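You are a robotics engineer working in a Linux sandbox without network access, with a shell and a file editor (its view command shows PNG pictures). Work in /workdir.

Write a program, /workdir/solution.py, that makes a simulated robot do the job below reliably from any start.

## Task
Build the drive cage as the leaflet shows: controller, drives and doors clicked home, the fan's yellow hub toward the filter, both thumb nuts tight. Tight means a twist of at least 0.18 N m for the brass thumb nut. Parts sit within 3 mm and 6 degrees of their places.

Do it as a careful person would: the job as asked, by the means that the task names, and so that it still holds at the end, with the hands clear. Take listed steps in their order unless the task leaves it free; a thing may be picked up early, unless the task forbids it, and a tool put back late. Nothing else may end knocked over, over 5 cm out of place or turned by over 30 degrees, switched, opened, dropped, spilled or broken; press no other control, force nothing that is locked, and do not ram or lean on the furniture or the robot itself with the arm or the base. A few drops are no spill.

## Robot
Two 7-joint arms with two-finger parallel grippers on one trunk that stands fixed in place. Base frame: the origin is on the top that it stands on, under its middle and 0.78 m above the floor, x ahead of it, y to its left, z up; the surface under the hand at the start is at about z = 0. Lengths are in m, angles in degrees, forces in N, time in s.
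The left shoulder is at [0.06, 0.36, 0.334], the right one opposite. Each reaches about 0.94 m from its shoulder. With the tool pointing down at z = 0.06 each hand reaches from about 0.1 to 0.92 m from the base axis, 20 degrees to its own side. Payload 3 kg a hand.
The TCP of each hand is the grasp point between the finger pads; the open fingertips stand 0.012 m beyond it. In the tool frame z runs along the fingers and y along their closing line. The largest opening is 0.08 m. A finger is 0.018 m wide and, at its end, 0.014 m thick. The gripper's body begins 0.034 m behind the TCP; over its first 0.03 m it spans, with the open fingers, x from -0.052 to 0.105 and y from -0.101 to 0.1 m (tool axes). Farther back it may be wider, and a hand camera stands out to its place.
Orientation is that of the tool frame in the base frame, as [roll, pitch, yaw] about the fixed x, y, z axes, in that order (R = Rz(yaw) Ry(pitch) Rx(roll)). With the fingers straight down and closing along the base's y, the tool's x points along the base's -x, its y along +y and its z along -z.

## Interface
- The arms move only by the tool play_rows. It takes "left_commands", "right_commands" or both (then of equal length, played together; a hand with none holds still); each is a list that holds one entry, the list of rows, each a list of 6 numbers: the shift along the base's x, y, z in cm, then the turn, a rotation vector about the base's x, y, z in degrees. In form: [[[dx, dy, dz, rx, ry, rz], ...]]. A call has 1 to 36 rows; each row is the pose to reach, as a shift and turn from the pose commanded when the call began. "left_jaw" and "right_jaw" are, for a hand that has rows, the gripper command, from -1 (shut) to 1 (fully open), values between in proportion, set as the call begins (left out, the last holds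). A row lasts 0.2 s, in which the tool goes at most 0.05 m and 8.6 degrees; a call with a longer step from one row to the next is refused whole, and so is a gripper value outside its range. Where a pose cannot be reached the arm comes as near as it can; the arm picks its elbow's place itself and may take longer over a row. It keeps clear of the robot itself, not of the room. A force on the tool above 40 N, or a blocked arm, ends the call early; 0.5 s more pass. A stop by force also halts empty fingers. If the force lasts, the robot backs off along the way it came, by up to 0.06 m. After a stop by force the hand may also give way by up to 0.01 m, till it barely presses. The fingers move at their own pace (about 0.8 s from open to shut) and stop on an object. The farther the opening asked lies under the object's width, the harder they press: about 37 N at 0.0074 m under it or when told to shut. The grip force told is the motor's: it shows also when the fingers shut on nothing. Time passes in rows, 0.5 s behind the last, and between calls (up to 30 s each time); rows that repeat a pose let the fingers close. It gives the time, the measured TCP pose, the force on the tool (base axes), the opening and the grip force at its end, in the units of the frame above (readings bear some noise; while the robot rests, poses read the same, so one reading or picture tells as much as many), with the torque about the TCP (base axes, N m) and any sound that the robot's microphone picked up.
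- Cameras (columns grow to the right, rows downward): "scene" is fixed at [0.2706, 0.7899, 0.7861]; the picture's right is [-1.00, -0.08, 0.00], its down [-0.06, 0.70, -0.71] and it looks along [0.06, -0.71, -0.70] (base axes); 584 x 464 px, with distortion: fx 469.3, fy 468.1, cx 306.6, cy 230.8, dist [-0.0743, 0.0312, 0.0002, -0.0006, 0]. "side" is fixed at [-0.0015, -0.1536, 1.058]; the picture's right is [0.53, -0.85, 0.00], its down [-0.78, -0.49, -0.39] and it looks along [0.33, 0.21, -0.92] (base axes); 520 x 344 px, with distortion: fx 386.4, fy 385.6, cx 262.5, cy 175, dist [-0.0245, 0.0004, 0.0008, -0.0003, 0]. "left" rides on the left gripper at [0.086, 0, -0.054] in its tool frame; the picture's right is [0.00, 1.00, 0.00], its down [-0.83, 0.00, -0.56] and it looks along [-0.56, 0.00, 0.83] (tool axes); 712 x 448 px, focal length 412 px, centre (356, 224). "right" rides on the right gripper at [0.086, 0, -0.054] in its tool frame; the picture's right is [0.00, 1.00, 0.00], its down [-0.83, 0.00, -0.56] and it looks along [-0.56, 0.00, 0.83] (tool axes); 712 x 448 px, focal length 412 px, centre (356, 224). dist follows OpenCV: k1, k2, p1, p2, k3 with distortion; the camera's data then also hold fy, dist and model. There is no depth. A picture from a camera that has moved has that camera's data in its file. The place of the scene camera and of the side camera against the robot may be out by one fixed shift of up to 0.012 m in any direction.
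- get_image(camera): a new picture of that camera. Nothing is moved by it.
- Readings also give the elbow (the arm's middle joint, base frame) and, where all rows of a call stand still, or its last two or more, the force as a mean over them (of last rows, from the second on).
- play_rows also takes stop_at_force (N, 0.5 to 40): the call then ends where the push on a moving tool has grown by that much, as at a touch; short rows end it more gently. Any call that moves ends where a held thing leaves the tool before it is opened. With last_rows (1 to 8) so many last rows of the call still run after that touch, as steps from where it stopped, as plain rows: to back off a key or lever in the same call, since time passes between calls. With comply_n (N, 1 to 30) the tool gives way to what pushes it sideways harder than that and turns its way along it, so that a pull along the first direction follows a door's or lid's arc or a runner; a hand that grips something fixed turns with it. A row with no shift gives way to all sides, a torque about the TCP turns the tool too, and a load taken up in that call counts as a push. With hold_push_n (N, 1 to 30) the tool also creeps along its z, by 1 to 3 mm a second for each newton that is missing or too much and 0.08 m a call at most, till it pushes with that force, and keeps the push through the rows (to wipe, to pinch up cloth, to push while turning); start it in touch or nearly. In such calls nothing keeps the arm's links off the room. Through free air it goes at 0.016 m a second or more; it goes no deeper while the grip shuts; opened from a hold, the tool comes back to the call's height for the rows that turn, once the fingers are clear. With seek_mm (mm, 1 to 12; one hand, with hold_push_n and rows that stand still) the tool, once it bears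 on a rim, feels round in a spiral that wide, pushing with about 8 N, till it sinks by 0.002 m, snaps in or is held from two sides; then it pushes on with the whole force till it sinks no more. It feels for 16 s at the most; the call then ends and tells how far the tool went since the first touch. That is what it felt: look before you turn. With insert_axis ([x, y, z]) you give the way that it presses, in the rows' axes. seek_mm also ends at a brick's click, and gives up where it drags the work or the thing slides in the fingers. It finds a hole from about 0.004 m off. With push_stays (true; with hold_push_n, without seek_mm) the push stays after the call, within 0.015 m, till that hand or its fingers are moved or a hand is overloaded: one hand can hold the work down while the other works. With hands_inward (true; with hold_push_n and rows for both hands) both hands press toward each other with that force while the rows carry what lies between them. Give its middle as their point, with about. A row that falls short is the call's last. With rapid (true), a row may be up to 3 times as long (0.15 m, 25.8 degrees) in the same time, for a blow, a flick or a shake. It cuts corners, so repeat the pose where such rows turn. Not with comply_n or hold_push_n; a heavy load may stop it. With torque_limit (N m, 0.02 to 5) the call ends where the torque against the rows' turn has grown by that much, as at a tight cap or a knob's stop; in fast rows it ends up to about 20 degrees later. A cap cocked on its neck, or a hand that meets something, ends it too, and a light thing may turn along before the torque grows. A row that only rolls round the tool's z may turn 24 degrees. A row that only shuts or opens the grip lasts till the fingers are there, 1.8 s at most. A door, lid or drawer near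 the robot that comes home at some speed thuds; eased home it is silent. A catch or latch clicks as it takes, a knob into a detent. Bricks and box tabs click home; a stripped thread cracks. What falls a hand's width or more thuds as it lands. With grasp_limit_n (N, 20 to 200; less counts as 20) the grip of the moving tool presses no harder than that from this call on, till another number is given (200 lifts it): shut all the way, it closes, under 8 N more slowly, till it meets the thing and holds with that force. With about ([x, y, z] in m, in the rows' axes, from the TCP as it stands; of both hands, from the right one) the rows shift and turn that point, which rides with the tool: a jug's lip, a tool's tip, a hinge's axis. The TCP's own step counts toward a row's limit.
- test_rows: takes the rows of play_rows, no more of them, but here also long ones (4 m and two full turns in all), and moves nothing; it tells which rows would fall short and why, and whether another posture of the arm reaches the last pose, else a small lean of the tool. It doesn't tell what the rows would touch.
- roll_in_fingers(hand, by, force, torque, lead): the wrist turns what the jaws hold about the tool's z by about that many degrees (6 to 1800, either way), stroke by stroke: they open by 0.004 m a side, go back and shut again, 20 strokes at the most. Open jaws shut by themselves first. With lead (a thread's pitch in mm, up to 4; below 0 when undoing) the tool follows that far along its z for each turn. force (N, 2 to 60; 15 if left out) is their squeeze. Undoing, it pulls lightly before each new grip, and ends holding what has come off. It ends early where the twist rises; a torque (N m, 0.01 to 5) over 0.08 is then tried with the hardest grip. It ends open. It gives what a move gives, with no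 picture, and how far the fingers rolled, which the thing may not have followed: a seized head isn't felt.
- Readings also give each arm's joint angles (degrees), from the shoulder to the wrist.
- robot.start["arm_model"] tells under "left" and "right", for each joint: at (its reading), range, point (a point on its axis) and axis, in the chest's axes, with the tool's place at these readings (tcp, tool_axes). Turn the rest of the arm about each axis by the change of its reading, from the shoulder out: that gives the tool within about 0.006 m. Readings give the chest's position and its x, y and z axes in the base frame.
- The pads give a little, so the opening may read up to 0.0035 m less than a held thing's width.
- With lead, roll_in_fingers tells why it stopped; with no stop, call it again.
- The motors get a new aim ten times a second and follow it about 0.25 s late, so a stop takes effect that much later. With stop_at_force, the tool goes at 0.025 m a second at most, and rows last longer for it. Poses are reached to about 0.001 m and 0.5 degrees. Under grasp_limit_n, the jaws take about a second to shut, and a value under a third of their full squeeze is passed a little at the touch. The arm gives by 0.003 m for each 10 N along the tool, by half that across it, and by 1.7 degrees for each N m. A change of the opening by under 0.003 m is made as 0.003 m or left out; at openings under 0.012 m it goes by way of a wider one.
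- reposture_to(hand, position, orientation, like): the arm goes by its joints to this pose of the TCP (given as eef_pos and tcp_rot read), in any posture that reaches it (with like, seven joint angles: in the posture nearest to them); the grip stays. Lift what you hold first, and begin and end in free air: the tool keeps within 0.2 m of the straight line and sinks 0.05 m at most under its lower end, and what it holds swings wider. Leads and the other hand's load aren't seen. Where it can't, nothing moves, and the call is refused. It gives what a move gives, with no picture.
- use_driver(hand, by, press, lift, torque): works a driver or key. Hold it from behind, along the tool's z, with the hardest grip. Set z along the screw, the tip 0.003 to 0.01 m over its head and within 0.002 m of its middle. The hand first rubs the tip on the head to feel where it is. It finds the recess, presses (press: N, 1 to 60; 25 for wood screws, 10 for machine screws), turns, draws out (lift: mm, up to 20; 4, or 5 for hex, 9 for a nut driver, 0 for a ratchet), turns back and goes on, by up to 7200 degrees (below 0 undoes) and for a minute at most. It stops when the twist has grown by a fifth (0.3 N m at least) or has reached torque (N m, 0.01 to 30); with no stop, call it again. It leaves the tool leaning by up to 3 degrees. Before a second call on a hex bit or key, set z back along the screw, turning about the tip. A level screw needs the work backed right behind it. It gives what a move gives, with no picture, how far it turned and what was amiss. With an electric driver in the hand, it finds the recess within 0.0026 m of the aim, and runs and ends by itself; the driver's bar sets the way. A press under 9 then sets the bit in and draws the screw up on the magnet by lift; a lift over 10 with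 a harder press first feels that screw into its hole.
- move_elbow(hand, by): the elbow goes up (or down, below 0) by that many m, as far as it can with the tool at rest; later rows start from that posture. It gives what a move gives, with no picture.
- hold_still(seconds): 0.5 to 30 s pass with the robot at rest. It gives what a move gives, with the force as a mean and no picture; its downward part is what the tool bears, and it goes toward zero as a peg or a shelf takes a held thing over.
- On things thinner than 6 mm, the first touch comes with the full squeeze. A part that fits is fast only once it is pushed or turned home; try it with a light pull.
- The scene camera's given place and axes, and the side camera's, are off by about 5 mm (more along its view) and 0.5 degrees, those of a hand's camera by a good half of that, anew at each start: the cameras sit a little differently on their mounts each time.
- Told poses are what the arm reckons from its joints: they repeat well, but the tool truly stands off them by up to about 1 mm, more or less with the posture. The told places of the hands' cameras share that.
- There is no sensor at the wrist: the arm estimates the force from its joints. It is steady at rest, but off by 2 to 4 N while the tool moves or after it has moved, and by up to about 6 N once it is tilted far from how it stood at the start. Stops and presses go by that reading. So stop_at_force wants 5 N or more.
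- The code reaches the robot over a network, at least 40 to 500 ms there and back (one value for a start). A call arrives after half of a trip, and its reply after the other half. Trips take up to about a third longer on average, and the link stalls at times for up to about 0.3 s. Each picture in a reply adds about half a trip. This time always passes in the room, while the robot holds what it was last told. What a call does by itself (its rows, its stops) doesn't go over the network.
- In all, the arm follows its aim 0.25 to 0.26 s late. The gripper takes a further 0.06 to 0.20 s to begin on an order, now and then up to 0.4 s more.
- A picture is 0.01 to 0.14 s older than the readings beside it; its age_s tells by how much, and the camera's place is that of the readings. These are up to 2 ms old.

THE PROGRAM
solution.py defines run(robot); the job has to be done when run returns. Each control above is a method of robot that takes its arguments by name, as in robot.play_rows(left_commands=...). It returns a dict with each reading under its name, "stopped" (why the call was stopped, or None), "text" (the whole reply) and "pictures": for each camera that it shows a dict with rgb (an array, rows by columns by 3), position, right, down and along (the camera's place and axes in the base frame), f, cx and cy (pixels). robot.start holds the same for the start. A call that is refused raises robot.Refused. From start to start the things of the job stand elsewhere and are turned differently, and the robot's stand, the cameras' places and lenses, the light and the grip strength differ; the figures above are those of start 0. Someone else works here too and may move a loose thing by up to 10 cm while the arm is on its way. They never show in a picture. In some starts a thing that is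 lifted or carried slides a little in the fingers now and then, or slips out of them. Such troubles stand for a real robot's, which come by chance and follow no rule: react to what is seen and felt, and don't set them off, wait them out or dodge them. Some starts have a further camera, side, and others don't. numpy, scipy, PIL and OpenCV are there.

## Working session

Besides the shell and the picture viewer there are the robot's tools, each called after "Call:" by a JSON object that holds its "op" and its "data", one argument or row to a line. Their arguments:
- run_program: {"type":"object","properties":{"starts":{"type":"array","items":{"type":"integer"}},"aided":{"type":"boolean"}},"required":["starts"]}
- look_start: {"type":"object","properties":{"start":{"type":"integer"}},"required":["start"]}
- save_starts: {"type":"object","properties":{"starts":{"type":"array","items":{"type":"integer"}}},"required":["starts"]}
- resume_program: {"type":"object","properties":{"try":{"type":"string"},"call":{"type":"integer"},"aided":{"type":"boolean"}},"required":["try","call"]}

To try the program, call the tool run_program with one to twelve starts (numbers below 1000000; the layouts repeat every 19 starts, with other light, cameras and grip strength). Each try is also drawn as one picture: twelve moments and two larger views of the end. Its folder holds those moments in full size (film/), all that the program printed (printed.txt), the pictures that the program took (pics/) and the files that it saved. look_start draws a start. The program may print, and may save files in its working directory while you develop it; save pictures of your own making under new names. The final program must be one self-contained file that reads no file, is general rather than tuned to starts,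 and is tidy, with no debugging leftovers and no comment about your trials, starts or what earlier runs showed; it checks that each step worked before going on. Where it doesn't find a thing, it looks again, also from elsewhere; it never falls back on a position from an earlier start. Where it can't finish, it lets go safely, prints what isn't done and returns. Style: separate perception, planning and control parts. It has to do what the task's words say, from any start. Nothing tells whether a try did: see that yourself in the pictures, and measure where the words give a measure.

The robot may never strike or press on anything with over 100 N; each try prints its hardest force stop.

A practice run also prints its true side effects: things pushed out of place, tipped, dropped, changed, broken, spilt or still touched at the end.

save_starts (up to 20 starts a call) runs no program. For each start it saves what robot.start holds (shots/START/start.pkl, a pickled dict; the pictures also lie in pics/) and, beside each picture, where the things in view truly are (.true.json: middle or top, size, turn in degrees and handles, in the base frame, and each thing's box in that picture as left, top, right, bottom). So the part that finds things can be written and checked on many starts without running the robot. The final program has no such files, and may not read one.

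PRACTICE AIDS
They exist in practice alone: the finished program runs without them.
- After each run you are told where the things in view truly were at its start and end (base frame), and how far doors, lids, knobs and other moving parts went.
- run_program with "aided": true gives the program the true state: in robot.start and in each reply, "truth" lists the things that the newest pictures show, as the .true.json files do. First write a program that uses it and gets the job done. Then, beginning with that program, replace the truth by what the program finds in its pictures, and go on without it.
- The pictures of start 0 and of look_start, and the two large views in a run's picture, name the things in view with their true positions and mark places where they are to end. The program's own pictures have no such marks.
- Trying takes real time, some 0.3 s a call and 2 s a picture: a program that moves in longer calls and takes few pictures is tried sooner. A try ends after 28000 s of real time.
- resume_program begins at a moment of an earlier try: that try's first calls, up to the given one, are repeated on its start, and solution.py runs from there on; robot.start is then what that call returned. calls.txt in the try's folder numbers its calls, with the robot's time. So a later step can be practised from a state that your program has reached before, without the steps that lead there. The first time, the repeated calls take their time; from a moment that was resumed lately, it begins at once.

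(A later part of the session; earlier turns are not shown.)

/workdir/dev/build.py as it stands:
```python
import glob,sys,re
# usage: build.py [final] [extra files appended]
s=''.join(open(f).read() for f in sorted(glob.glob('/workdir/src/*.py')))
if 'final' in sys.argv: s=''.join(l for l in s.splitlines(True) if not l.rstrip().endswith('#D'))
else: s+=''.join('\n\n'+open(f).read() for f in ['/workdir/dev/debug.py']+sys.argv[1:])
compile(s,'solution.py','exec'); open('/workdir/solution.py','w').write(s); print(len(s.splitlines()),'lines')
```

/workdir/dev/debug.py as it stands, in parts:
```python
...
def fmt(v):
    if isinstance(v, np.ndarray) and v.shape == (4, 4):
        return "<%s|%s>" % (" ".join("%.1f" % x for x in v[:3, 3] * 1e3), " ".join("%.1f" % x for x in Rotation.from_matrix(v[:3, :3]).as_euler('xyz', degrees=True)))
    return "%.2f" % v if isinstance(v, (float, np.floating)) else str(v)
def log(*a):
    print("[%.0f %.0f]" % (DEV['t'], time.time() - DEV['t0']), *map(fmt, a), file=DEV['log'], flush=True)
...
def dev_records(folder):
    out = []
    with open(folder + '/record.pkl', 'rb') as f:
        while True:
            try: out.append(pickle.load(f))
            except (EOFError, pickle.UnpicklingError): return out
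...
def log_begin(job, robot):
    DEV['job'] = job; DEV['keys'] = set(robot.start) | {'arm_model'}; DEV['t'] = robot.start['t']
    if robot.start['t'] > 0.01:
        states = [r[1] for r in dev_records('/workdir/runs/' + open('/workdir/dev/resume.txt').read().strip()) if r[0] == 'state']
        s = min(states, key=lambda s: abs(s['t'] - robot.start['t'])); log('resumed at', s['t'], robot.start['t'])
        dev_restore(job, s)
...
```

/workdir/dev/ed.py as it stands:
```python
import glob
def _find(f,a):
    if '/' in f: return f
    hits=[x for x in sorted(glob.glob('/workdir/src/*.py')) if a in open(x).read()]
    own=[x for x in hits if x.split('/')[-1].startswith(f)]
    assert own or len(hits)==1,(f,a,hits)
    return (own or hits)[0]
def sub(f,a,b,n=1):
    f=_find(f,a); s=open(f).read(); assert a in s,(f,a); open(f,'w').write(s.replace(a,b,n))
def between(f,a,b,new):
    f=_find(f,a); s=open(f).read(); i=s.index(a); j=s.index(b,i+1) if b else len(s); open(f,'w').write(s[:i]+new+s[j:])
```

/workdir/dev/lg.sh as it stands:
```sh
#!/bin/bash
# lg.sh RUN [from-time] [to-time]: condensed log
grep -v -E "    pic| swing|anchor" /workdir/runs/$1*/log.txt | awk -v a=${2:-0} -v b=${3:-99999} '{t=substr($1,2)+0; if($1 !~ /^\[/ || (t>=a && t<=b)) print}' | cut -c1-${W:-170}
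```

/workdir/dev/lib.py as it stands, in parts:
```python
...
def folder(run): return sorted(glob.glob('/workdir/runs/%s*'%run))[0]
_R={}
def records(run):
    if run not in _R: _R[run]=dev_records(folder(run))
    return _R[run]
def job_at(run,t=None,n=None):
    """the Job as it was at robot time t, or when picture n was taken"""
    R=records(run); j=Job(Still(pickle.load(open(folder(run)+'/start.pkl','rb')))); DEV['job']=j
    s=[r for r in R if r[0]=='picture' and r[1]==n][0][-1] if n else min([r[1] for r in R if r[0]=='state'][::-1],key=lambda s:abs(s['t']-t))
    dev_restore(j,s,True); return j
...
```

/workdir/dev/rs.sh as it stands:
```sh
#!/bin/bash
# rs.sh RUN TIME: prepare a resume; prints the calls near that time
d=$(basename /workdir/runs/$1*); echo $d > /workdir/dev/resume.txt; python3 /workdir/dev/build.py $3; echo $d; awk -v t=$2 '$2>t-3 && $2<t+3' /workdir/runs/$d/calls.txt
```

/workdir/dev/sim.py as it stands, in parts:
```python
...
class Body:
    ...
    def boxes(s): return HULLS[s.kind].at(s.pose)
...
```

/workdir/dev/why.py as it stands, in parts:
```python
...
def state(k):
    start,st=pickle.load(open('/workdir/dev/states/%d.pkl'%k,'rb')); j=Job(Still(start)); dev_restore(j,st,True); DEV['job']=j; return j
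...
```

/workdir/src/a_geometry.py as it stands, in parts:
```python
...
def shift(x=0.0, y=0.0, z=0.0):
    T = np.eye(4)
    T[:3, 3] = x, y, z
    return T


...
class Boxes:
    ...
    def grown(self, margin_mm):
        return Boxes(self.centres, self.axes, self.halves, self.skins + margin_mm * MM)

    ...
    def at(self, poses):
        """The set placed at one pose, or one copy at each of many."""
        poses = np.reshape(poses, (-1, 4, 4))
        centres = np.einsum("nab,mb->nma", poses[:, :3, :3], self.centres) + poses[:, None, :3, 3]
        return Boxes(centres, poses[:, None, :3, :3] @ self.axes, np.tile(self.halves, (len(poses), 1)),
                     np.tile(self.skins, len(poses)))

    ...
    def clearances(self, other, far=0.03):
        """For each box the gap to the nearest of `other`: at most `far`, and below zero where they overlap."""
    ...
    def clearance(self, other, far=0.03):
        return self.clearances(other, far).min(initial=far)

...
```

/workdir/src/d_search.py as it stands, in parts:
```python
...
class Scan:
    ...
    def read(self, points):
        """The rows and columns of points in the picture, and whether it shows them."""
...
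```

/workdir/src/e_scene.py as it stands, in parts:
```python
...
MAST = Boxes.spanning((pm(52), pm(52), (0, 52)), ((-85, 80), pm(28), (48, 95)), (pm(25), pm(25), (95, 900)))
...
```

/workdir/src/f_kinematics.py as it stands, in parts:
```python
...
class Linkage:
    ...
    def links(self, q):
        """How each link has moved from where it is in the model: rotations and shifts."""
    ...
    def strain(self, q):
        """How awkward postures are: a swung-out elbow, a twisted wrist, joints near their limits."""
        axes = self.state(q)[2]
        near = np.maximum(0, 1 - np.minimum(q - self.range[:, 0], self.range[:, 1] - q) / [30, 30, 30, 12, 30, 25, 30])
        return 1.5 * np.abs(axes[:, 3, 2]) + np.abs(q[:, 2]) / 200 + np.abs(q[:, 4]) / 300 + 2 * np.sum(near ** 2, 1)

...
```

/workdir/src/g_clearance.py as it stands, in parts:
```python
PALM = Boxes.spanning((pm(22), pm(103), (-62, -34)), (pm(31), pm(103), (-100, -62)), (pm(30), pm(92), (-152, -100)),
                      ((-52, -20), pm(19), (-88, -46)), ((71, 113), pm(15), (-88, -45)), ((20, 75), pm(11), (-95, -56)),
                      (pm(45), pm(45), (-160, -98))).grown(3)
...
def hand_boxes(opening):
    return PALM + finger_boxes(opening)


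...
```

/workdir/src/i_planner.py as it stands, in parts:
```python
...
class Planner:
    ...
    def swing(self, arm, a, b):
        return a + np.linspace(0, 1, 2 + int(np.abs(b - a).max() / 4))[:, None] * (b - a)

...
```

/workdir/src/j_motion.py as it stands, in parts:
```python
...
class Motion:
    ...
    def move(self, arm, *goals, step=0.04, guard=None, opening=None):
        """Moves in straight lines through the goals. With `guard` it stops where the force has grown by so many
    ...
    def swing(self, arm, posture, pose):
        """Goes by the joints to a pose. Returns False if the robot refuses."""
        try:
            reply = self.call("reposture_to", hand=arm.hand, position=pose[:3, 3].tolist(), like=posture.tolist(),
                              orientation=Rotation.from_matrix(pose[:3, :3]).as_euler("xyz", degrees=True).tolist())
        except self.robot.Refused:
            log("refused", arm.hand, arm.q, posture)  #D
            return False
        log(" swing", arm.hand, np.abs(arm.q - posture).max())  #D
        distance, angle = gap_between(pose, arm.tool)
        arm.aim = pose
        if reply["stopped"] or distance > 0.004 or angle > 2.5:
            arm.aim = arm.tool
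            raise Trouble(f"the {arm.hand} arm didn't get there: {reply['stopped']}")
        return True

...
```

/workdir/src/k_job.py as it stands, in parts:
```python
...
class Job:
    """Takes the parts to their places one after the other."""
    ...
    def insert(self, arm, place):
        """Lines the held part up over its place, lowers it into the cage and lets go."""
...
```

```bash
cd /workdir; for r in runs/027* runs/028*; do echo $r; grep -E "=== fill|lowered|pressed|TROUBLE" $r/log.txt | awk '/=== fill/{k=$5} k=="door" && !/=== fill/{print}' | cut -c1-110 | tr '\n' ';' | sed 's/\[[0-9]* [0-9]*\] *//g' | cut -c1-900; echo; done
```

```text
runs/027_start0
lowered 1.16 0.00 [-0.6 -0.3  2.1];pressed 20.00 -0.48 [-0.8  0.8  3.9] 1;TROUBLE the left arm didn't get there: stopped (left hand): the held thing left the tool; the comman;lowered 1.32 0.00 [-0.8  1.1  2.7];pressed 20.00 -0.57 [-1.5  1.3  3.7] 1;lowered 4.52 0.00 [0.2 1.3 2.9];TROUBLE it caught on the way in;lowered 1.50 0.00 [-0.4  1.   6.6];pressed 20.00 -0.56 [-0.7  1.8  4.6] 1;lowered 2.81 0.00 [-2.2  0.1  6.5];pressed 20.00 -0.54 [0.2 2.4 2.8] 1;

runs/027_start5
lowered 2.37 0.00 [-1.4 -0.2  4. ];pressed 20.00 -0.32 [1.1 0.5 2.7] 1;lowered 2.48 0.00 [1.5 2.1 4.1];pressed 20.00 -0.22 [2.1 1.6 2.3] 1;TROUBLE it isn't where it was;lowered 1.29 0.00 [-0.4  0.6  4. ];pressed 20.00 -0.43 [-0.5  0.1  1.1] 1;lowered 2.04 0.00 [-0.6 -0.4  2.9];pressed 20.00 -0.53 [-0.3  0.5  0.5] 1;

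runs/027_start7

runs/028_start1
lowered 1.19 0.00 [-0.7  2.1  2.2];pressed 20.00 -0.16 [1.1 3.  1. ] 1;lowered 0.92 0.00 [1.5 1.7 2.4];pressed 20.00 -0.06 [-0.9  2.6  1.5] 1;lowered 1.80 0.00 [-0.4  0.6  2.2];pressed 20.00 -0.26 [-0.8  1.5  1.5] 1;lowered 1.44 0.00 [0.5 0.2 2.1];pressed 20.00 -0.26 [0.6 0.2 1.5] 1;

runs/028_start2
TROUBLE it isn't where it was;lowered 1.45 0.00 [-1.1  0.   1.9];pressed 20.00 -0.09 [ 0.6 -1.2 -0.4] 1;lowered 3.75 0.00 [-3.9 -2.2  6.5];TROUBLE it caught on the way in;lowered 2.19 0.00 [-1.   1.3  2.8];pressed 20.00 -0.51 [0.4 0.6 1.4] 1;lowered 1.45 0.00 [-1.9 -0.5  0.3];pressed 20.00 0.18 [-0.8  1.4 -1. ] 1;lowered 2.63 0.00 [-0.8  0.5  0.8];pressed 20.00 -0.54 [ 0.   1.1 -1.5] 1;

runs/028_start3
lowered 1.27 0.00 [ 0.1  0.4 -1.2];pressed 20.00 -0.52 [ 1.1  0.  -0.6] 1;lowered 4.16 0.00 [ 0.1 -0.2  3.2];TROUBLE it caught on the way in;lowered 3.72 0.00 [0.6 1.4 2.6];TROUBLE it caught on the way in;lowered 3.21 0.00 [-1.2  3.   1.4];TROUBLE it caught on the way in;lowered 0.98 0.00 [ 1.1  0.4 -1.5];pressed 20.00 -0.52 [-0.3  0.  -0.7] 1;lowered 1.43 0.00 [-0.5  1.4  2.4];pressed 20.00 -0.13 [1.1 0.1 1.1] 1;TROUBLE the left arm fell short;TROUBLE the left arm fell short;TROUBLE the left arm fell short;TROUBLE the fingers didn't close on it;TROUBLE the left arm fell short;TROUBLE the left arm fell short;TROUBLE it isn't where it was;TROUBLE the left arm fell short;lowered 3.12 0.00 [-0.9 -0.8  2.7];TROUBLE it caught on the way in;lowered 3.45 0.00 [-0.8  2.5 11.2];TROUBLE it caught on the way in;

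runs/028_start4
TROUBLE it can't be made out in the fingers;TROUBLE it can't be made out in the fingers;lowered 3.44 0.00 [-1.4  0.1  0.1];TROUBLE it caught on the way in;lowered 1.69 0.00 [-0.1  1.6 -0.6];pressed 20.00 -0.44 [-1.4  1.   1.9] 1;lowered 1.12 0.00 [-0.2  1.3  2.3];pressed 20.00 -0.05 [-0.1  0.9  0.9] 1;lowered 3.43 0.00 [-1.  -1.1  6.3];TROUBLE it caught on the way in;lowered 2.57 0.00 [-2.6 -2.   5.7];pressed 20.00 -0.36 [-0.1  1.   0.9] 1;TROUBLE no hand gets a good hold of it;TROUBLE no hand gets a good hold of it;TROUBLE no hand gets a good hold of it;TROUBLE no hand gets a good hold of it;TROUBLE it isn't where it was;TROUBLE no hand gets a good hold of it;TROUBLE no hand gets a good hold of it;TROUBLE no hand gets a good hold of it;TROUBLE no hand gets a good hold of it;TROUBLE no hand gets a good hold of it;

runs/028_start6
lowered 1.54 0.00 [ 0.2 -0.8  2.9];pressed 20.00 -0.41 [-0.3  0.8  2.3] 1;lowered 0.92 0.00 [ 2.2 -0.1  1.3];pressed 20.00 -0.11 [1.2 0.  1.3] 1;lowered 1.55 0.00 [0.1 1.1 3.6];pressed 20.00 -0.51 [0.7 0.  2.8] 1;lowered 1.35 0.00 [ 0.8 -1.1  2.3];pressed 20.00 -0.32 [-0.6  1.4  1.3] 1;

runs/028_start8
TROUBLE the right arm was stopped: stopped in row 6 (right hand): the held thing left the tool; the ;lowered 1.07 0.00 [ 0.9 -1.5  1.5];pressed 20.00 -0.52 [-0.4 -1.3  2.7] 1;TROUBLE there is no free way for the right arm;TROUBLE there is no free way for the right arm;TROUBLE there is no free way for the right arm;TROUBLE there is no free way for the right arm;TROUBLE there is no free way for the right arm;TROUBLE there is no free way for the right arm;TROUBLE there is no free way for the right arm;TROUBLE there is no free way for the right arm;TROUBLE there is no free way for the right arm;TROUBLE there is no free way for the right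 arm;
```

```bash
cd /workdir; grep -n -m1 "no free way" runs/028_start8/log.txt; grep -B60 -m1 "no free way" runs/028_start8/log.txt | grep -v -E "    pic|anchor" | cut -c1-190 | tail -42
```

```text
500:[657 467] TROUBLE there is no free way for the right arm
[586 434]       truth door err [-0.2 -0.8  1.1] yaw -173.0 tilt 91
[586 434] set down <420.0 -485.0 11.0|0.0 -90.0 0.0>
[588 435]  swing right 1.77
[596 439] pick door right <420.0 -485.0 11.0|0.0 -90.0 0.0> hold <4.0 -18.0 12.0|180.0 -80.0 180.0> 0.04
[600 439]  swing right 0.60
[600 440] track door 0.83 154 <-0.0 1.9 1.1|0.5 -0.1 0.2>
[600 440]       truth door err [-0.1 -0.1 -0. ] yaw -177.0 tilt 90
[606 442] track door 0.79 289 <0.3 -0.1 0.1|-0.2 -0.0 0.1>
[606 442]       truth door err [-0.1 -0.2  0.2] yaw -177.0 tilt 90
[611 443]  grip 31.20 32.00 [ 0.6 -1.6  1.6]
[615 446]  held 0.98 76 <0.6 -0.2 -0.0|0.8 0.5 -0.9>
[615 446]       truth door err [-0.1 -0.5  0.8] yaw -175.0 tilt 91
[615 446] set down <420.0 -485.0 13.9|0.0 -35.0 0.0>
[617 447]  swing right 0.18
[626 453] pick door right <420.0 -485.0 13.9|0.0 -35.0 0.0> hold <-4.0 -18.0 13.0|180.0 0.0 0.0> 0.04
[632 454]  swing right 6.20
[632 455] track door 1.00 200 <0.1 1.2 -0.2|-0.5 0.2 0.4>
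[632 455]       truth door err [0.2 0.2 0.8] yaw 0.0 tilt 35
[638 457] track door 0.94 354 <-0.1 0.0 0.2|-0.2 -0.1 0.0>
[638 457]       truth door err [0.  0.2 1. ] yaw 0.0 tilt 35
[643 459]  grip 31.20 32.00 [ 0.  -1.7  2.4]
[646 461] refused right [ 35.4 -25.6 -49.3 155.8 123.1 -12.1  36.4] [ 15.87   1.11  20.35 135.89  21.71  42.36  -6.21]
[649 462]  swing left 0.49
[649 462] refused right [ 35.4 -25.6 -49.3 155.8 123.1 -12.   36.4] [ 11.67 -16.84  23.37 146.52  31.66  21.12 -23.82]
[650 462]  swing left 0.54
[650 462] refused right [ 35.4 -25.6 -49.3 155.8 123.1 -12.1  36.4] [ 25.31  -1.59  12.57 131.38  31.94  35.87 -19.  ]
[651 463]  swing left 0.54
[651 463] refused right [ 35.4 -25.6 -49.3 155.8 123.1 -12.1  36.4] [ 11.48 -12.83  19.4  137.92  29.49  11.74   0.68]
[652 463]  swing left 0.54
[652 464] refused right [ 35.4 -25.6 -49.3 155.8 123.1 -12.1  36.4] [ 21.98  -7.62  10.72 139.36  42.29  19.88  -2.64]
[653 464]  swing left 0.54
[653 464] refused right [ 35.4 -25.6 -49.3 155.8 123.1 -12.1  36.4] [ 21.04  -9.09  16.82 131.12  43.44  34.11 -14.52]
[654 464]  swing left 0.54
[654 465] refused right [ 35.4 -25.6 -49.3 155.8 123.1 -12.1  36.4] [ 20.64  -9.64   3.58 126.45  43.97  20.67  -0.19]
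[654 465]  swing left 0.54
[654 465] refused right [ 35.4 -25.6 -49.3 155.8 123.1 -12.1  36.4] [ 32.19 -12.47  -1.08 139.18  51.07  21.19  11.49]
[655 465]  swing left 0.54
[655 466] refused right [ 35.4 -25.6 -49.3 155.8 123.1 -12.1  36.4] [ 13.42 -22.74 -11.9  160.38  58.87  14.63   5.79]
[656 466]  swing left 0.54
[656 466] refused right [ 35.4 -25.6 -49.3 155.8 123.1 -12.1  36.4] [ 18.16 -15.05  -0.77 158.23  54.7   17.81  26.42]
[657 467]  swing left 0.54
[657 467] TROUBLE there is no free way for the right arm
```

```bash
cd /workdir; cat > /tmp/a.py <<'E'
exec(open('/workdir/dev/lib.py').read())
j=job_at('028_start8',t=646)
def selfgap(a,q):
    T=a.linkage.state(q)[0]
    hand=PALM.grown(-3).at(T)
    return [round(hand.clearance(a.body.boxes(q,slice(k,k+1)).grown(-8),0.2)*1e3) for k in range(0,5)]
a=j.arms[1]; print(a.q,selfgap(a,a.q),a.linkage.strain(a.q[None]))
import re
for run in sorted(glob.glob('/workdir/runs/02[678]*')):
    R=[r[1] for r in dev_records(run) if r[0]=='state']
    Q=[(h,np.array(s['arms'][h]['q']),s['t']) for s in R for h in (0,1)]
    h,q,t=min(Q,key=lambda x:x[1][5])
    ref=open(run+'/log.txt').read().count('refused')
    print(run[-11:],h,t,q,selfgap(j.arms[h],q),'refusals',ref)
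E
OMP_NUM_THREADS=1 python3 /tmp/a.py; grep -h refused runs/02[678]*/log.txt | grep -v "35.4 -25.6" | cut -c1-140 | head -20
```

```text
[ 35.4 -25.6 -49.3 155.8 123.1 -12.1  36.4] [117, 200, 200, 190, 5] [1.2]
/026_start0 0 35.4 [  42.4  -32.6   -3.5  158.6   -6.6   40.1 -166.2] [200, 200, 200, 200, 10] refusals 0
026_start17 0 36.5 [  49.3  -18.6    0.   147.    -7.7   38.4 -155.2] [200, 200, 200, 200, 6] refusals 0
026_start18 0 35.8 [  49.6  -18.7   -0.3  146.8   -7.8   38.4 -155.3] [200, 200, 200, 200, 6] refusals 0
/026_start3 1 63.0 [  42.6  -23.1   13.   150.1   -1.4   39.7 -154.1] [200, 200, 200, 200, 15] refusals 0
/026_start5 0 43.8 [  42.7  -32.8   -3.9  158.8   -6.6   39.8 -166.2] [200, 200, 200, 200, 10] refusals 0
/026_start6 1 66.6 [  31.6  -24.9   14.   151.6    3.6   39.2 -167.4] [200, 200, 200, 200, 17] refusals 0
/027_start0 1 594.0 [ 22.9  21.8 -26.1 157.5 -26.5  -2.2  85.3] [200, 200, 200, 198, 2] refusals 0
/027_start5 1 1243.6 [ 16.9  20.2   1.4 153.3  -4.5   6.4 -53.7] [200, 200, 200, 200, 6] refusals 0
/027_start7 0 523.3 [ 10.8   4.5   2.8 156.1  -0.7  19.1  14.1] [200, 200, 200, 200, 7] refusals 0
/028_start1 0 871.8 [ 69.8  18.2  -1.3 164.1  -4.7  -2.3  72.5] [188, 200, 200, 197, 6] refusals 0
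/028_start2 1 1009.8 [  7.4  20.1  -2.9 153.2   2.4   6.9 -89.4] [200, 200, 200, 200, 6] refusals 0
/028_start3 0 947.5 [ 10.9  26.7 -10.7 144.9 -44.1  -0.1  75.5] [200, 200, 200, 198, 7] refusals 0
/028_start4 1 560.3 [-13.9  28.5   9.6 141.7  23.3   2.1 -58.6] [200, 200, 200, 198, 6] refusals 0
/028_start6 0 760.9 [ 59.6  32.1 -43.8 148.6 -46.7  -8.4  99.6] [200, 200, 200, 193, -3] refusals 0
/028_start8 1 610.1 [-46.   25.5  29.1 158.4  39.2 -13.6 -59.6] [200, 200, 200, 189, 3] refusals 220
```

```bash
cd /workdir; cat > /tmp/e.py <<'E'
import sys; sys.path.insert(0,'/workdir/dev')
from ed import *
sub('j_','''        except self.robot.Refused:
            log("refused", arm.hand, arm.q, posture)  #D
''','''        except self.robot.Refused:
            log("refused", arm.hand, arm.q, posture, traceback.format_exc().splitlines()[-1][-260:])  #D
''')
E
python3 /tmp/e.py
cat > /tmp/x1.py <<'E'
def real_run(robot):
    job = Job(robot); log_begin(job, robot); m=job.motion; a=job.arms[1]
    log(a.q, a.tool)
    goal=np.array([15.87,1.11,20.35,135.89,21.71,42.36,-6.21]); T=a.linkage.state(goal)[0][0]
    log('goal',T)
    if m.swing(a,goal,T): return
    for k,step in enumerate([shift(z=.05),shift(x=.04,y=.04),shift(x=.0,y=.06),shift(x=.0,y=.06)]):
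        m.move(a,step@a.aim); log('moved',a.q,a.tool)
        if m.swing(a,goal,T): log('OK'); return
E
dev/rs.sh 028_start8 646 /tmp/x1.py
```

```text
2573 lines
028_start8
386 644.6 s play_rows
387 646.5 s play_rows
```

Call:
{"op": "resume_program", "data": {
  "try": "028_start8",
  "call": 387,
  "aided": true
}}

```text
start 8: the program ran to its end; ended at 652 s after 9 calls; force stops 0; side effects: cage door1 is still touched; picture: runs/030_start8/film.png
truly, at the start (base frame, m): cage fan middle [0.381, -0.322, 0.043], turned -85.0 degrees; dust filter middle [0.453, 0.406, 0.072], turned -109.0 degrees; lock bar middle [0.532, -0.25, 0.019], turned -88.0 degrees; slim drive middle [0.402, 0.259, 0.058], turned -109.0 degrees; slim drive middle [0.412, 0.287, 0.058], turned -109.0 degrees; slim drive middle [0.421, 0.315, 0.058], turned -109.0 degrees; slim drive middle [0.431, 0.344, 0.058], turned -109.0 degrees; bay door middle [0.194, -0.066, 0.011], turned -165.0 degrees; bay door middle [0.476, -0.339, 0.019], turned -171.0 degrees; bay door middle [0.506, -0.084, 0.011], turned 107.0 degrees; bay door middle [0.392, -0.43, 0.011], turned -137.0 degrees; brass thumb nut middle [0.437, 0.02, 0.007], turned -26.0 degrees; brass thumb nut middle [0.465, -0.255, 0.01], turned -121.0 degrees; controller board middle [0.441, 0.372, 0.063], turned -109.0 degrees; drive cage leaflet middle [0.69, 0.091, 0.133], turned -85.0 degrees; lock bar rest middle [0.512, -0.251, 0.008], turned -88.0 degrees
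truly, at the end (base frame, m): cage fan middle [0.34, -0.022, 0.097], turned -90.0 degrees; dust filter middle [0.34, -0.05, 0.084], turned -90.0 degrees; lock bar middle [0.532, -0.25, 0.019], turned -88.0 degrees; slim drive middle [0.34, 0.056, 0.07], turned -90.0 degrees; slim drive middle [0.34, 0.08, 0.07], turned -90.0 degrees; slim drive middle [0.34, 0.032, 0.07], turned -90.0 degrees; slim drive middle [0.34, 0.008, 0.07], turned -90.0 degrees; bay door middle [0.194, -0.066, 0.011], turned -165.0 degrees; bay door middle [0.46, -0.323, 0.253], turned 1.0 degrees; bay door middle [0.506, -0.084, 0.011], turned 107.0 degrees; bay door middle [0.34, 0.08, 0.136], turned -90.0 degrees; brass thumb nut middle [0.437, 0.02, 0.007], turned -26.0 degrees; brass thumb nut middle [0.465, -0.255, 0.01], turned -121.0 degrees; controller board middle [0.34, 0.103, 0.075], turned -90.0 degrees; lock bar rest middle [0.512, -0.251, 0.008], turned -88.0 degrees; bay door rest middle [0.375, -0.245, 0.01], turned -85.0 degrees
real time 226 s, robot 652 s, 0 pictures
```

```bash
cd /workdir; cut -c1-420 runs/030_start8/log.txt
```

```text
[646 222] resumed at 646.50 646.50
[646 223] [ 35.4 -25.6 -49.3 155.8 123.1 -12.1  36.4] <409.3 -501.3 212.4|179.4 -34.8 0.0>
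[646 223] goal <450.8 -38.9 222.1|164.9 0.2 -153.6>
[646 223] refused right [ 35.4 -25.6 -49.3 155.8 123.1 -12.1  36.4] [ 15.87   1.11  20.35 135.89  21.71  42.36  -6.21] Refused: it found no way there; nothing moved
[648 223] moved [ 39.9 -35.8 -50.4 151.3 127.7 -25.3  29.8] <409.1 -501.4 262.7|179.4 -34.8 0.1>
[648 223] refused right [ 39.9 -35.8 -50.4 151.3 127.7 -25.3  29.8] [ 15.87   1.11  20.35 135.89  21.71  42.36  -6.21] Refused: it found no way there; nothing moved
[649 224] moved [ 44.3 -26.  -47.3 147.7 130.1 -21.1  36.3] <449.3 -461.3 262.7|178.9 -35.0 0.8>
[649 224] refused right [ 44.3 -26.  -47.3 147.7 130.1 -21.1  36.3] [ 15.87   1.11  20.35 135.89  21.71  42.36  -6.21] Refused: it found no way there; nothing moved
[650 225] moved [ 36.7 -21.3 -29.4 150.2 131.6 -19.1  47.5] <449.0 -401.5 262.6|178.9 -35.0 0.8>
[650 225] refused right [ 36.7 -21.3 -29.4 150.2 131.6 -19.1  47.5] [ 15.87   1.11  20.35 135.89  21.71  42.36  -6.21] Refused: it found no way there; nothing moved
[652 225] moved [ 30.1 -17.5 -11.5 150.6 131.2 -19.1  60.6] <448.8 -341.2 262.6|179.0 -34.9 0.6>
[652 226] refused right [ 30.1 -17.5 -11.5 150.6 131.2 -19.1  60.6] [ 15.87   1.11  20.35 135.89  21.71  42.36  -6.21] Refused: it found no way there; nothing moved
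```

```bash
cd /workdir; cat > /tmp/x1.py <<'E'
def real_run(robot):
    job = Job(robot); log_begin(job, robot); m=job.motion; a=job.arms[1]
    q0=a.q.copy()
    def go(q):
        T=a.linkage.state(q)[0][0]; ok=m.swing(a,q,T); log('try',q,T,ok,a.q); return ok
    goal=np.array([15.87,1.11,20.35,135.89,21.71,42.36,-6.21])
    for d in ([0,0,0,-5,0,0,0],[0,0,0,0,0,8,0]):
        go(a.q+np.array(d))
    for s in (1,.5,.25,.12):
        if go(a.q+s*(goal-a.q)): break
    for s in (1,.5,.25,.12):
        if go(a.q+s*(goal-a.q)): break
    go(goal)
E
dev/rs.sh 028_start8 646 /tmp/x1.py
```

```text
2577 lines
028_start8
386 644.6 s play_rows
387 646.5 s play_rows
```

Call:
{"op": "resume_program", "data": {
  "try": "028_start8",
  "call": 387
}}

```text
start 8: the program ran to its end; ended at 655 s after 7 calls; force stops 0; side effects: cage door1 is still touched; picture: runs/031_start8/film.png
truly, at the start (base frame, m): cage fan middle [0.381, -0.322, 0.043], turned -85.0 degrees; dust filter middle [0.453, 0.406, 0.072], turned -109.0 degrees; lock bar middle [0.532, -0.25, 0.019], turned -88.0 degrees; slim drive middle [0.402, 0.259, 0.058], turned -109.0 degrees; slim drive middle [0.412, 0.287, 0.058], turned -109.0 degrees; slim drive middle [0.421, 0.315, 0.058], turned -109.0 degrees; slim drive middle [0.431, 0.344, 0.058], turned -109.0 degrees; bay door middle [0.194, -0.066, 0.011], turned -165.0 degrees; bay door middle [0.476, -0.339, 0.019], turned -171.0 degrees; bay door middle [0.506, -0.084, 0.011], turned 107.0 degrees; bay door middle [0.392, -0.43, 0.011], turned -137.0 degrees; brass thumb nut middle [0.437, 0.02, 0.007], turned -26.0 degrees; brass thumb nut middle [0.465, -0.255, 0.01], turned -121.0 degrees; controller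 board middle [0.441, 0.372, 0.063], turned -109.0 degrees; drive cage leaflet middle [0.69, 0.091, 0.133], turned -85.0 degrees; lock bar rest middle [0.512, -0.251, 0.008], turned -88.0 degrees
truly, at the end (base frame, m): cage fan middle [0.34, -0.022, 0.097], turned -90.0 degrees; dust filter middle [0.34, -0.05, 0.084], turned -90.0 degrees; lock bar middle [0.532, -0.25, 0.019], turned -88.0 degrees; slim drive middle [0.34, 0.056, 0.07], turned -90.0 degrees; slim drive middle [0.34, 0.08, 0.07], turned -90.0 degrees; slim drive middle [0.34, 0.032, 0.07], turned -90.0 degrees; slim drive middle [0.34, 0.008, 0.07], turned -90.0 degrees; bay door middle [0.194, -0.066, 0.011], turned -165.0 degrees; bay door middle [0.453, -0.053, 0.204], turned -154.0 degrees; bay door middle [0.506, -0.084, 0.011], turned 107.0 degrees; bay door middle [0.34, 0.08, 0.136], turned -90.0 degrees; brass thumb nut middle [0.437, 0.02, 0.007], turned -26.0 degrees; brass thumb nut middle [0.465, -0.255, 0.01], turned -121.0 degrees; controller board middle [0.34, 0.103, 0.075], turned -90.0 degrees; drive cage frame middle [0.34, 0.03, 0.083], turned -90.0 degrees; drive cage leaflet middle [0.69, 0.091, 0.133], turned -85.0 degrees
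real time 5 s, robot 655 s, 0 pictures
```

```bash
cd /workdir; grep -v " refused" $(ls -d runs/* | tail -1)/log.txt | cut -c1-220
```

```text
[646 0] resumed at 646.50 646.50
[648 1]  swing right 1.10
[648 1] try [ 35.4 -25.6 -49.3 150.8 123.1 -12.1  36.4] <441.6 -519.7 245.7|178.3 -39.5 -0.9> True [ 35.7 -25.6 -49.3 150.9 122.5 -12.3  37.5]
[648 1]  swing right 1.00
[648 1] try [ 35.7 -25.6 -49.3 150.9 122.5  -4.3  37.5] <467.2 -501.6 252.1|-176.5 -45.7 -1.4> True [ 36.4 -26.  -49.8 151.  121.5  -4.6  38.4]
[648 2] try [ 15.87   1.11  20.35 135.89  21.71  42.36  -6.21] <450.8 -38.9 222.1|164.9 0.2 -153.6> False [ 36.4 -26.  -49.8 151.  121.5  -4.6  38.4]
[648 2] try [ 26.13 -12.45 -14.72 143.44  71.61  18.88  16.09] <581.0 -267.1 322.8|134.8 -13.9 116.6> False [ 36.4 -26.  -49.8 151.  121.5  -4.6  38.4]
[651 3]  swing right 2.07
[651 3] try [ 31.27 -19.22 -32.26 147.22  96.55   7.14  27.25] <554.0 -414.8 314.7|141.3 -39.0 69.4> True [ 29.2 -18.8 -30.4 147.3  96.4   7.7  27.7]
[654 4]  swing right 13.95
[654 4] try [ 15.87   1.11  20.35 135.89  21.71  42.36  -6.21] <450.8 -38.9 222.1|164.9 0.2 -153.6> True [ 29.8   1.1   6.4 135.9  22.3  42.3  -6.6]
[655 5]  swing right 13.95
[655 5] try [ 15.87   1.11  20.35 135.89  21.71  42.36  -6.21] <450.8 -38.9 222.1|164.9 0.2 -153.6> True [ 29.8   1.1   6.4 135.9  22.3  42.3  -6.6]
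```

```bash
cd /workdir; grep -E "would meet|fell short|pick door" runs/028_start3/log.txt | cut -c1-230 | head -24; cat > /tmp/a.py <<'E'
exec(open('/workdir/dev/lib.py').read())
import re
for l in open(folder('028_start3')+'/log.txt'):
    if 'would meet' in l:
        t=float(l[1:].split()[0]); j=job_at('028_start3',t=t+.3); a,o=j.arms
        h=hand_boxes(a.gap).at(a.tool)
        print(t,fmt(a.tool),'base',(h.clearances(o.body.base,.1)*1e3).round(),'mast %.0f'%(h.clearance(MAST,.1)*1e3),'other %.0f'%(h.clearance(o.body.boxes(o.q),.1)*1e3),'links-mast %.0f base %.0f other %.0f'%tuple(a.body.boxes(a.q,slice(1,None)).clearance(x,.1)*1e3 for x in (MAST,o.body.base,o.boxes())))
E
OMP_NUM_THREADS=1 python3 /tmp/a.py
```

```text
[477 371] pick door right <481.5 -281.1 10.7|-173.1 -88.1 87.8> hold <3.4 -0.0 -0.2|88.1 -0.0 -90.2> 0.04
[522 388] pick door right <570.0 -355.0 11.0|-90.0 -90.0 0.0> hold <4.0 -18.0 12.0|180.0 -80.0 180.0> 0.04
[557 404] pick door right <570.0 -355.0 13.9|0.0 -35.0 -90.0> hold <0.0 -18.0 15.0|180.0 15.0 0.0> 0.04
[623 434] pick door left <137.7 -66.2 10.6|-168.0 -89.7 -7.3> hold <3.1 10.6 -7.7|89.7 -0.0 -90.1> 0.03
[666 454] pick door left <510.0 335.0 11.0|180.0 -90.0 0.0> hold <4.0 -18.0 12.0|180.0 -80.0 180.0> 0.04
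[707 471] pick door left <510.0 335.0 13.9|0.0 -35.0 150.0> hold <0.0 -18.0 15.0|180.0 15.0 0.0> 0.04
[810 527] pick door right <450.7 -13.4 13.7|0.2 -35.1 179.7> hold <0.0 -18.0 15.0|180.0 15.0 0.0> 0.04
[885 570] pick door left <65.0 -89.9 11.3|52.3 -89.3 -4.8> hold <9.6 -21.1 0.0|-90.4 -0.1 70.5> 0.04
[931 589] pick door left <510.0 335.0 11.0|30.0 -90.0 0.0> hold <4.0 -18.0 12.0|180.0 -80.0 180.0> 0.04
[965 602] pick door left <510.0 335.0 13.9|0.0 -35.0 90.0> hold <7.0 -18.0 14.0|180.0 -15.0 180.0> 0.04
[1025 632] pick door left <173.6 -249.8 13.3|-0.9 34.7 129.6> hold <-14.0 10.4 5.7|-145.3 0.6 -89.6> 0.02
[1039 637]    ! play_rows  {'left hand out of reach, approached as far as the arm can': "row 5 (row 5: the arm would meet the robot's body; short by 0.007 m and 0.0 degrees)"} [0.1 1.2 1.1] [-0.7  0.1 -1.7]
[1041 638]    ! play_rows  {'left hand out of reach, approached as far as the arm can': "row 1 (row 1: the arm would meet the robot's body; short by 0.013 m and 0.0 degrees)"} [0.2 1.2 1.1] [-0.6  0.2 -1.6]
[1042 639]    ! play_rows  {'left hand out of reach, approached as far as the arm can': "row 1 (row 1: the arm would meet the robot's body; short by 0.004 m and 0.0 degrees)"} [0.2 1.2 1.2] [-0.5  0.  -1.6]
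[1044 639] TROUBLE the left arm fell short
[1047 642] pick door left <173.5 -249.7 13.7|-0.4 35.1 130.0> hold <-13.7 10.5 5.4|-145.3 -5.5 -81.6> 0.03
[1058 645]    ! play_rows  {'left hand out of reach, approached as far as the arm can': "row 5 (row 5: the arm would meet the robot's body; short by 0.007 m and 0.0 degrees)"} [-2.2 -0.4  2.6] [-0.8  0.  -1.8]
[1060 647]    ! play_rows  {'left hand out of reach, approached as far as the arm can': "row 1 (row 1: the arm would meet the robot's body; short by 0.013 m and 0.0 degrees)"} [-1.9 -0.3  2.4] [-0.6  0.  -1.6]
[1061 647]    ! play_rows  {'left hand out of reach, approached as far as the arm can': "row 1 (row 1: the arm would meet the robot's body; short by 0.004 m and 0.0 degrees)"} [-1.8 -0.4  2.4] [-0.6  0.  -1.7]
[1062 648] TROUBLE the left arm fell short
[1066 651] pick door left <173.4 -249.4 13.7|-0.5 35.1 130.0> hold <-13.8 10.5 5.5|-146.5 -11.0 -73.2> 0.03
[1076 654]    ! play_rows  {'left hand out of reach, approached as far as the arm can': "row 5 (row 5: the arm would meet the robot's body; short by 0.007 m and 0.0 degrees)"} [-1.3  0.1  1.4] [-0.8  0.2 -1.8]
[1078 656]    ! play_rows  {'left hand out of reach, approached as far as the arm can': "row 1 (row 1: the arm would meet the robot's body; short by 0.013 m and 0.0 degrees)"} [-1.2  0.1  1.3] [-0.6  0.  -1.8]
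[1079 657]    ! play_rows  {'left hand out of reach, approached as far as the arm can': "row 1 (row 1: the arm would meet the robot's body; short by 0.005 m and 0.0 degrees)"} [-1.1  0.1  1.3] [-0.7  0.1 -1.7]
1039.0 <170.8 -262.6 108.5|179.9 0.0 40.2> base [ 55.  46.  47.  25. 100.  97.  32.  46.  61.  64.  69.  53.  67.  68.  69.] mast 100 other 33 links-mast 37 base 20 other 23
1041.0 <170.7 -262.5 108.5|179.9 0.0 40.2> base [ 55.  46.  47.  25. 100.  97.  32.  46.  61.  64.  69.  53.  67.  68.  69.] mast 100 other 33 links-mast 37 base 20 other 23
1042.0 <170.8 -262.5 107.3|179.9 0.0 40.2> base [ 55.  46.  47.  25. 100.  97.  32.  45.  60.  63.  68.  52.  66.  68.  68.] mast 100 other 34 links-mast 37 base 19 other 23
1058.0 <170.9 -262.4 108.5|179.9 0.0 50.4> base [ 54.  45.  46.  24. 100.  96.  31.  44.  58.  62.  66.  56.  70.  71.  72.] mast 100 other 27 links-mast 34 base 20 other 23
1060.0 <170.8 -262.7 107.6|179.9 0.0 50.4> base [ 53.  44.  45.  23. 100.  96.  30.  43.  57.  61.  66.  55.  69.  71.  71.] mast 100 other 27 links-mast 34 base 20 other 23
1061.0 <170.7 -262.7 107.6|179.9 0.0 50.4> base [ 53.  44.  45.  23. 100.  96.  30.  44.  58.  61.  66.  49.  64.  67.  68.] mast 100 other 27 links-mast 34 base 20 other 23
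1076.0 <170.9 -262.2 108.1|179.9 0.0 59.9> base [ 48.  39.  40.  22. 100.  94.  25.  40.  56.  59.  61.  59.  72.  75.  76.] mast 100 other 20 links-mast 31 base 19 other 22
1078.0 <170.7 -262.5 107.4|179.9 0.0 59.9> base [ 48.  39.  40.  22. 100.  94.  25.  40.  55.  58.  61.  58.  72.  75.  75.] mast 100 other 20 links-mast 31 base 19 other 22
1079.0 <170.7 -262.5 107.5|179.9 0.0 59.9> base [ 48.  39.  40.  22. 100.  94.  25.  40.  55.  58.  61.  58.  72.  75.  75.] mast 100 other 20 links-mast 31 base 19 other 22
1186.0 <184.8 -226.9 39.8|-180.0 -14.9 -72.7> base [10. 23. 41. 71. 66. 68. 64. 83. 86. 86. 87. 30. 29. 26. 24.] mast 100 other 52 links-mast 20 base 79 other 84
```

```bash
cd /workdir; cat > /tmp/a.py <<'E'
exec(open('/workdir/dev/lib.py').read())
for run in sorted(glob.glob('/workdir/runs/02[678]*')):
    name=run.split('/')[-1]; j=job_at(name,t=100); R=[r[1] for r in records(name) if r[0]=='state']; _R.clear()
    rows=[]
    for s in R:
        for h in (0,1):
            a,o=j.arms[h],j.arms[1-h]; d=s['arms'][h]; q=np.array(d['q'])
            if d['tool'][0,3]>.4 : continue
            hand=hand_boxes(d['gap']).at(d['tool']); links=a.body.boxes(q,slice(3,None))
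            rows.append([s['t'],hand.clearance(a.body.base,.1),hand.clearance(o.body.base,.1),hand.clearance(MAST,.1),links.clearance(a.body.base,.1),links.clearance(o.body.base,.1),links.clearance(MAST,.1),a.body.boxes(q,slice(1,3)).clearance(MAST,.1)])
    rows=np.array(rows); print(name,' '.join('%s %3.0f@%-5.0f'%(n,rows[:,k+1].min()*1e3,rows[rows[:,k+1].argmin(),0]) for k,n in enumerate(['h-own','h-oth','h-mast','l-own','l-oth','l-mast','u-mast'])),open(run+'/log.txt').read().count('would meet'))
E
OMP_NUM_THREADS=1 python3 /tmp/a.py; grep -h -E "would meet" runs/02[4-8]*/log.txt | cut -c1-150 | tail -5; dev/lg.sh 028_start3 1165 1200 | cut -c1-200
```

```text
026_start0 h-own 100@2     h-oth 100@2     h-mast 100@2     l-own 100@2     l-oth 100@2     l-mast  48@47    u-mast 100@2     0
026_start17 h-own  44@94    h-oth 100@2     h-mast 100@2     l-own  68@100   l-oth 100@2     l-mast  43@49    u-mast 100@2     0
026_start18 h-own 100@2     h-oth 100@2     h-mast 100@2     l-own 100@2     l-oth 100@2     l-mast  42@47    u-mast 100@2     0
026_start3 h-own 100@2     h-oth 100@2     h-mast 100@2     l-own 100@2     l-oth 100@2     l-mast  50@55    u-mast 100@2     0
026_start5 h-own  91@101   h-oth 100@2     h-mast 100@2     l-own 100@2     l-oth 100@2     l-mast  48@58    u-mast 100@2     0
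026_start6 h-own 100@2     h-oth 100@2     h-mast 100@2     l-own 100@2     l-oth 100@2     l-mast  40@38    u-mast 100@2     0
027_start0 h-own  59@568   h-oth   7@546   h-mast  44@1216  l-own  92@134   l-oth  79@546   l-mast  31@832   u-mast  20@1127  0
027_start5 h-own  71@144   h-oth  15@1107  h-mast  44@909   l-own  69@133   l-oth  54@1107  l-mast  47@478   u-mast  19@1107  0
027_start7 h-own  18@576   h-oth  55@92    h-mast  21@769   l-own  79@183   l-oth  17@357   l-mast  31@635   u-mast  10@692   0
028_start1 h-own  16@1456  h-oth  59@768   h-mast   4@872   l-own  59@794   l-oth  61@1182  l-mast  22@757   u-mast  14@1182  0
028_start2 h-own  18@110   h-oth   9@895   h-mast  39@643   l-own  63@780   l-oth  40@349   l-mast   8@496   u-mast  27@353   0
028_start3 h-own   7@1169  h-oth   2@1211  h-mast   3@915   l-own  84@583   l-oth  19@1079  l-mast  15@913   u-mast   5@1128  10
028_start4 h-own  73@630   h-oth  58@1003  h-mast   9@700   l-own  69@627   l-oth  46@468   l-mast  33@638   u-mast  32@476   0
028_start6 h-own  40@930   h-oth  31@721   h-mast  38@1379  l-own  70@464   l-oth  23@549   l-mast  19@201   u-mast  13@831   0
028_start8 h-own  75@632   h-oth 100@2     h-mast 100@2     l-own  50@632   l-oth 100@2     l-mast  12@49    u-mast 100@2     0
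[1061 647]    ! play_rows  {'left hand out of reach, approached as far as the arm can': "row 1 (row 1: the arm would meet the robot's body; short by 0
[1076 654]    ! play_rows  {'left hand out of reach, approached as far as the arm can': "row 5 (row 5: the arm would meet the robot's body; short by 0
[1078 656]    ! play_rows  {'left hand out of reach, approached as far as the arm can': "row 1 (row 1: the arm would meet the robot's body; short by 0
[1079 657]    ! play_rows  {'left hand out of reach, approached as far as the arm can': "row 1 (row 1: the arm would meet the robot's body; short by 0
[1186 707]    ! play_rows  {'left hand out of reach, approached as far as the arm can': "row 3 (row 3: the arm would meet the robot's body; short by 0
[1166 701] found door 0.79 <169.9 -238.3 15.2|-1.6 0.3 107.4>
[1166 701] track door 0.99 346 <-0.1 0.1 -0.6|1.2 -0.3 -0.1>
[1166 701] pick door left <169.8 -238.4 14.6|-0.4 0.1 107.3> hold <5.0 -18.0 18.0|180.0 -15.0 180.0> 0.04
[1176 705] track door 1.00 178 <-0.2 0.2 -0.1|0.2 -0.2 -0.2>
[1176 705]       truth door err [-0.3 -0.6 -0.5] yaw 107.0 tilt 0
[1182 707] track door 0.99 354 <0.3 0.2 0.1|-0.1 -0.1 -0.1>
[1182 707]       truth door err [-0.6 -0.4 -0.3] yaw 107.0 tilt 0
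[1186 707]    ! play_rows  {'left hand out of reach, approached as far as the arm can': "row 3 (row 3: the arm would meet the robot's body; short by 0.008 m and 0.0 degre
[1188 708] TROUBLE the left arm fell short
[1188 708] === fill door 22.00
[1192 710] pick door left <169.4 -238.4 14.7|-0.2 -0.2 107.0> hold <4.0 -18.0 18.0|180.0 15.0 0.0> 0.04
[1194 710]    ! play_rows  {'heard': 'thud'} [-1.3  0.3  0.1] [-0.7 -0.1 -1.4]
[1200 713] track door 1.00 177 <-1.1 0.1 -0.2|-0.1 0.3 0.3>
[1200 713]       truth door err [-0.4 -0.5 -0.5] yaw 107.0 tilt 0
```

```bash
cd /workdir; grep -h -E "roll_in|  roll" runs/027_start0/log.txt runs/028_start6/log.txt | cut -c1-420 | head -14; grep -h -E "roll_in" runs/0*/log.txt | sed 's/^\[[0-9 ]*\]//; s/[0-9.-]\+/N/g' | cut -c1-200 | sort | uniq -c | sort -rn | head
```

```text
[1055 527]    ! roll_in_fingers  {'fingers rolled': 540.0, 'strokes': 5} [ 1.4  0.5 -0.6] [-2.   0.9  1.8]
[1055 527]  roll  None <361.7 229.8 161.7|179.0 0.3 -150.8>
[1127 560]    ! roll_in_fingers  {'fingers rolled': 1010.0, 'strokes': 7} [ 1.8 -0.4 -2.1] [0.2 0.7 2.5]
[1127 560]  roll  None <361.7 230.2 161.9|179.9 -0.8 114.4>
[1193 591]    ! roll_in_fingers the twist at the wrist rose to the torque asked for {'fingers rolled': 681.0, 'strokes': 6} [ 1.8 -0.6 -2. ] [0.2 0.9 2.1]
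[1193 591]  roll  the twist at the wrist rose to the torque asked for <361.9 229.6 160.7|-180.0 -0.3 -97.9>
[1271 628]    ! roll_in_fingers  {'fingers rolled': 540.0, 'strokes': 5} [ 1.2 -0.1 -0.9] [0.4 0.1 1.4]
[1271 628]  roll  None <362.5 30.6 161.3|-179.6 0.3 60.0>
[1341 660]    ! roll_in_fingers  {'fingers rolled': 1000.0, 'strokes': 7} [ 1.   0.2 -0.7] [-0.6  0.9  1.7]
[1341 660]  roll  None <361.9 30.0 162.2|-179.2 0.3 -55.6>
[1408 691]    ! roll_in_fingers the twist at the wrist rose to the torque asked for {'fingers rolled': 669.0, 'strokes': 6} [ 2.8 -0.1 -1.6] [-0.7  0.9  1.9]
[1408 691]  roll  the twist at the wrist rose to the torque asked for <361.9 30.2 160.2|180.0 -0.9 52.7>
[1206 692]    ! roll_in_fingers  {'fingers rolled': 540.0, 'strokes': 5} [ 1.4  0.5 -1.5] [0.5 0.  2.2]
[1206 692]  roll  None <362.0 29.6 161.3|179.6 1.2 -120.2>
      2     ! roll_in_fingers  {'fingers rolled': N, 'strokes': N} [N N  N] [N  N N]
      2     ! roll_in_fingers  {'fingers rolled': N, 'strokes': N} [ N N N] [N N N]
      1     ! roll_in_fingers the twist at the wrist rose to the torque asked for {'heard': 'snap', 'fingers rolled': N, 'strokes': N} [N N  N] [N N N]
      1     ! roll_in_fingers the twist at the wrist rose to the torque asked for {'fingers rolled': N, 'strokes': N} [N N  N] [N N N]
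      1     ! roll_in_fingers the twist at the wrist rose to the torque asked for {'fingers rolled': N, 'strokes': N} [N N  N] [N  N   N]
      1     ! roll_in_fingers the twist at the wrist rose to the torque asked for {'fingers rolled': N, 'strokes': N} [N  N N] [N  N N]
      1     ! roll_in_fingers the twist at the wrist rose to the torque asked for {'fingers rolled': N, 'strokes': N} [N  N  N] [N N N]
      1     ! roll_in_fingers the twist at the wrist rose to the torque asked for {'fingers rolled': N, 'strokes': N} [N  N   N ] [ N  N N]
      1     ! roll_in_fingers the twist at the wrist rose to the torque asked for {'fingers rolled': N, 'strokes': N} [ N N N] [N  N  N]
      1     ! roll_in_fingers the twist at the wrist rose to the torque asked for {'fingers rolled': N, 'strokes': N} [ N N N ] [N N N]
```

```bash
cd /workdir; f=$(grep -l "roll_in_fingers.*snap" runs/0*/log.txt); echo $f; grep -E "snap|=== fill|pressed| check" $f | cut -c1-130 | tail -42
```

```text
runs/021_start0/log.txt
[865 96] === fill door 22.00
[872 102] === fill door 22.00
[986 167] === fill door 22.00
[1116 234] === fill door 22.00
[1250 300] === fill door 22.00
[1328 327] === fill door 22.00
[1457 376]    ! play_rows stopped in row 15 (left hand): FORCE (line) {'heard': 'snap'} [ 2.5 -0.7  0.4] [1.2 1.1 2. ]
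[1457 376]  pressed 20.00 -0.26 [ 2.5 -0.7  0.4] 1
[1460 378]  check 0.84 168 <-0.5 0.2 -0.1|-0.5 0.1 -0.4>
[1460 378] === fill bar 0.00
[1496 393]  check 0.95 598 <-0.5 -0.7 0.9|0.3 -0.2 0.0>
[1496 393] === fill nut -100.00
[1531 406] === fill nut -100.00
[1536 409] === fill nut -100.00
[1720 483]    ! roll_in_fingers the twist at the wrist rose to the torque asked for {'heard': 'snap', 'fingers rolled': 122.0, 'st
```

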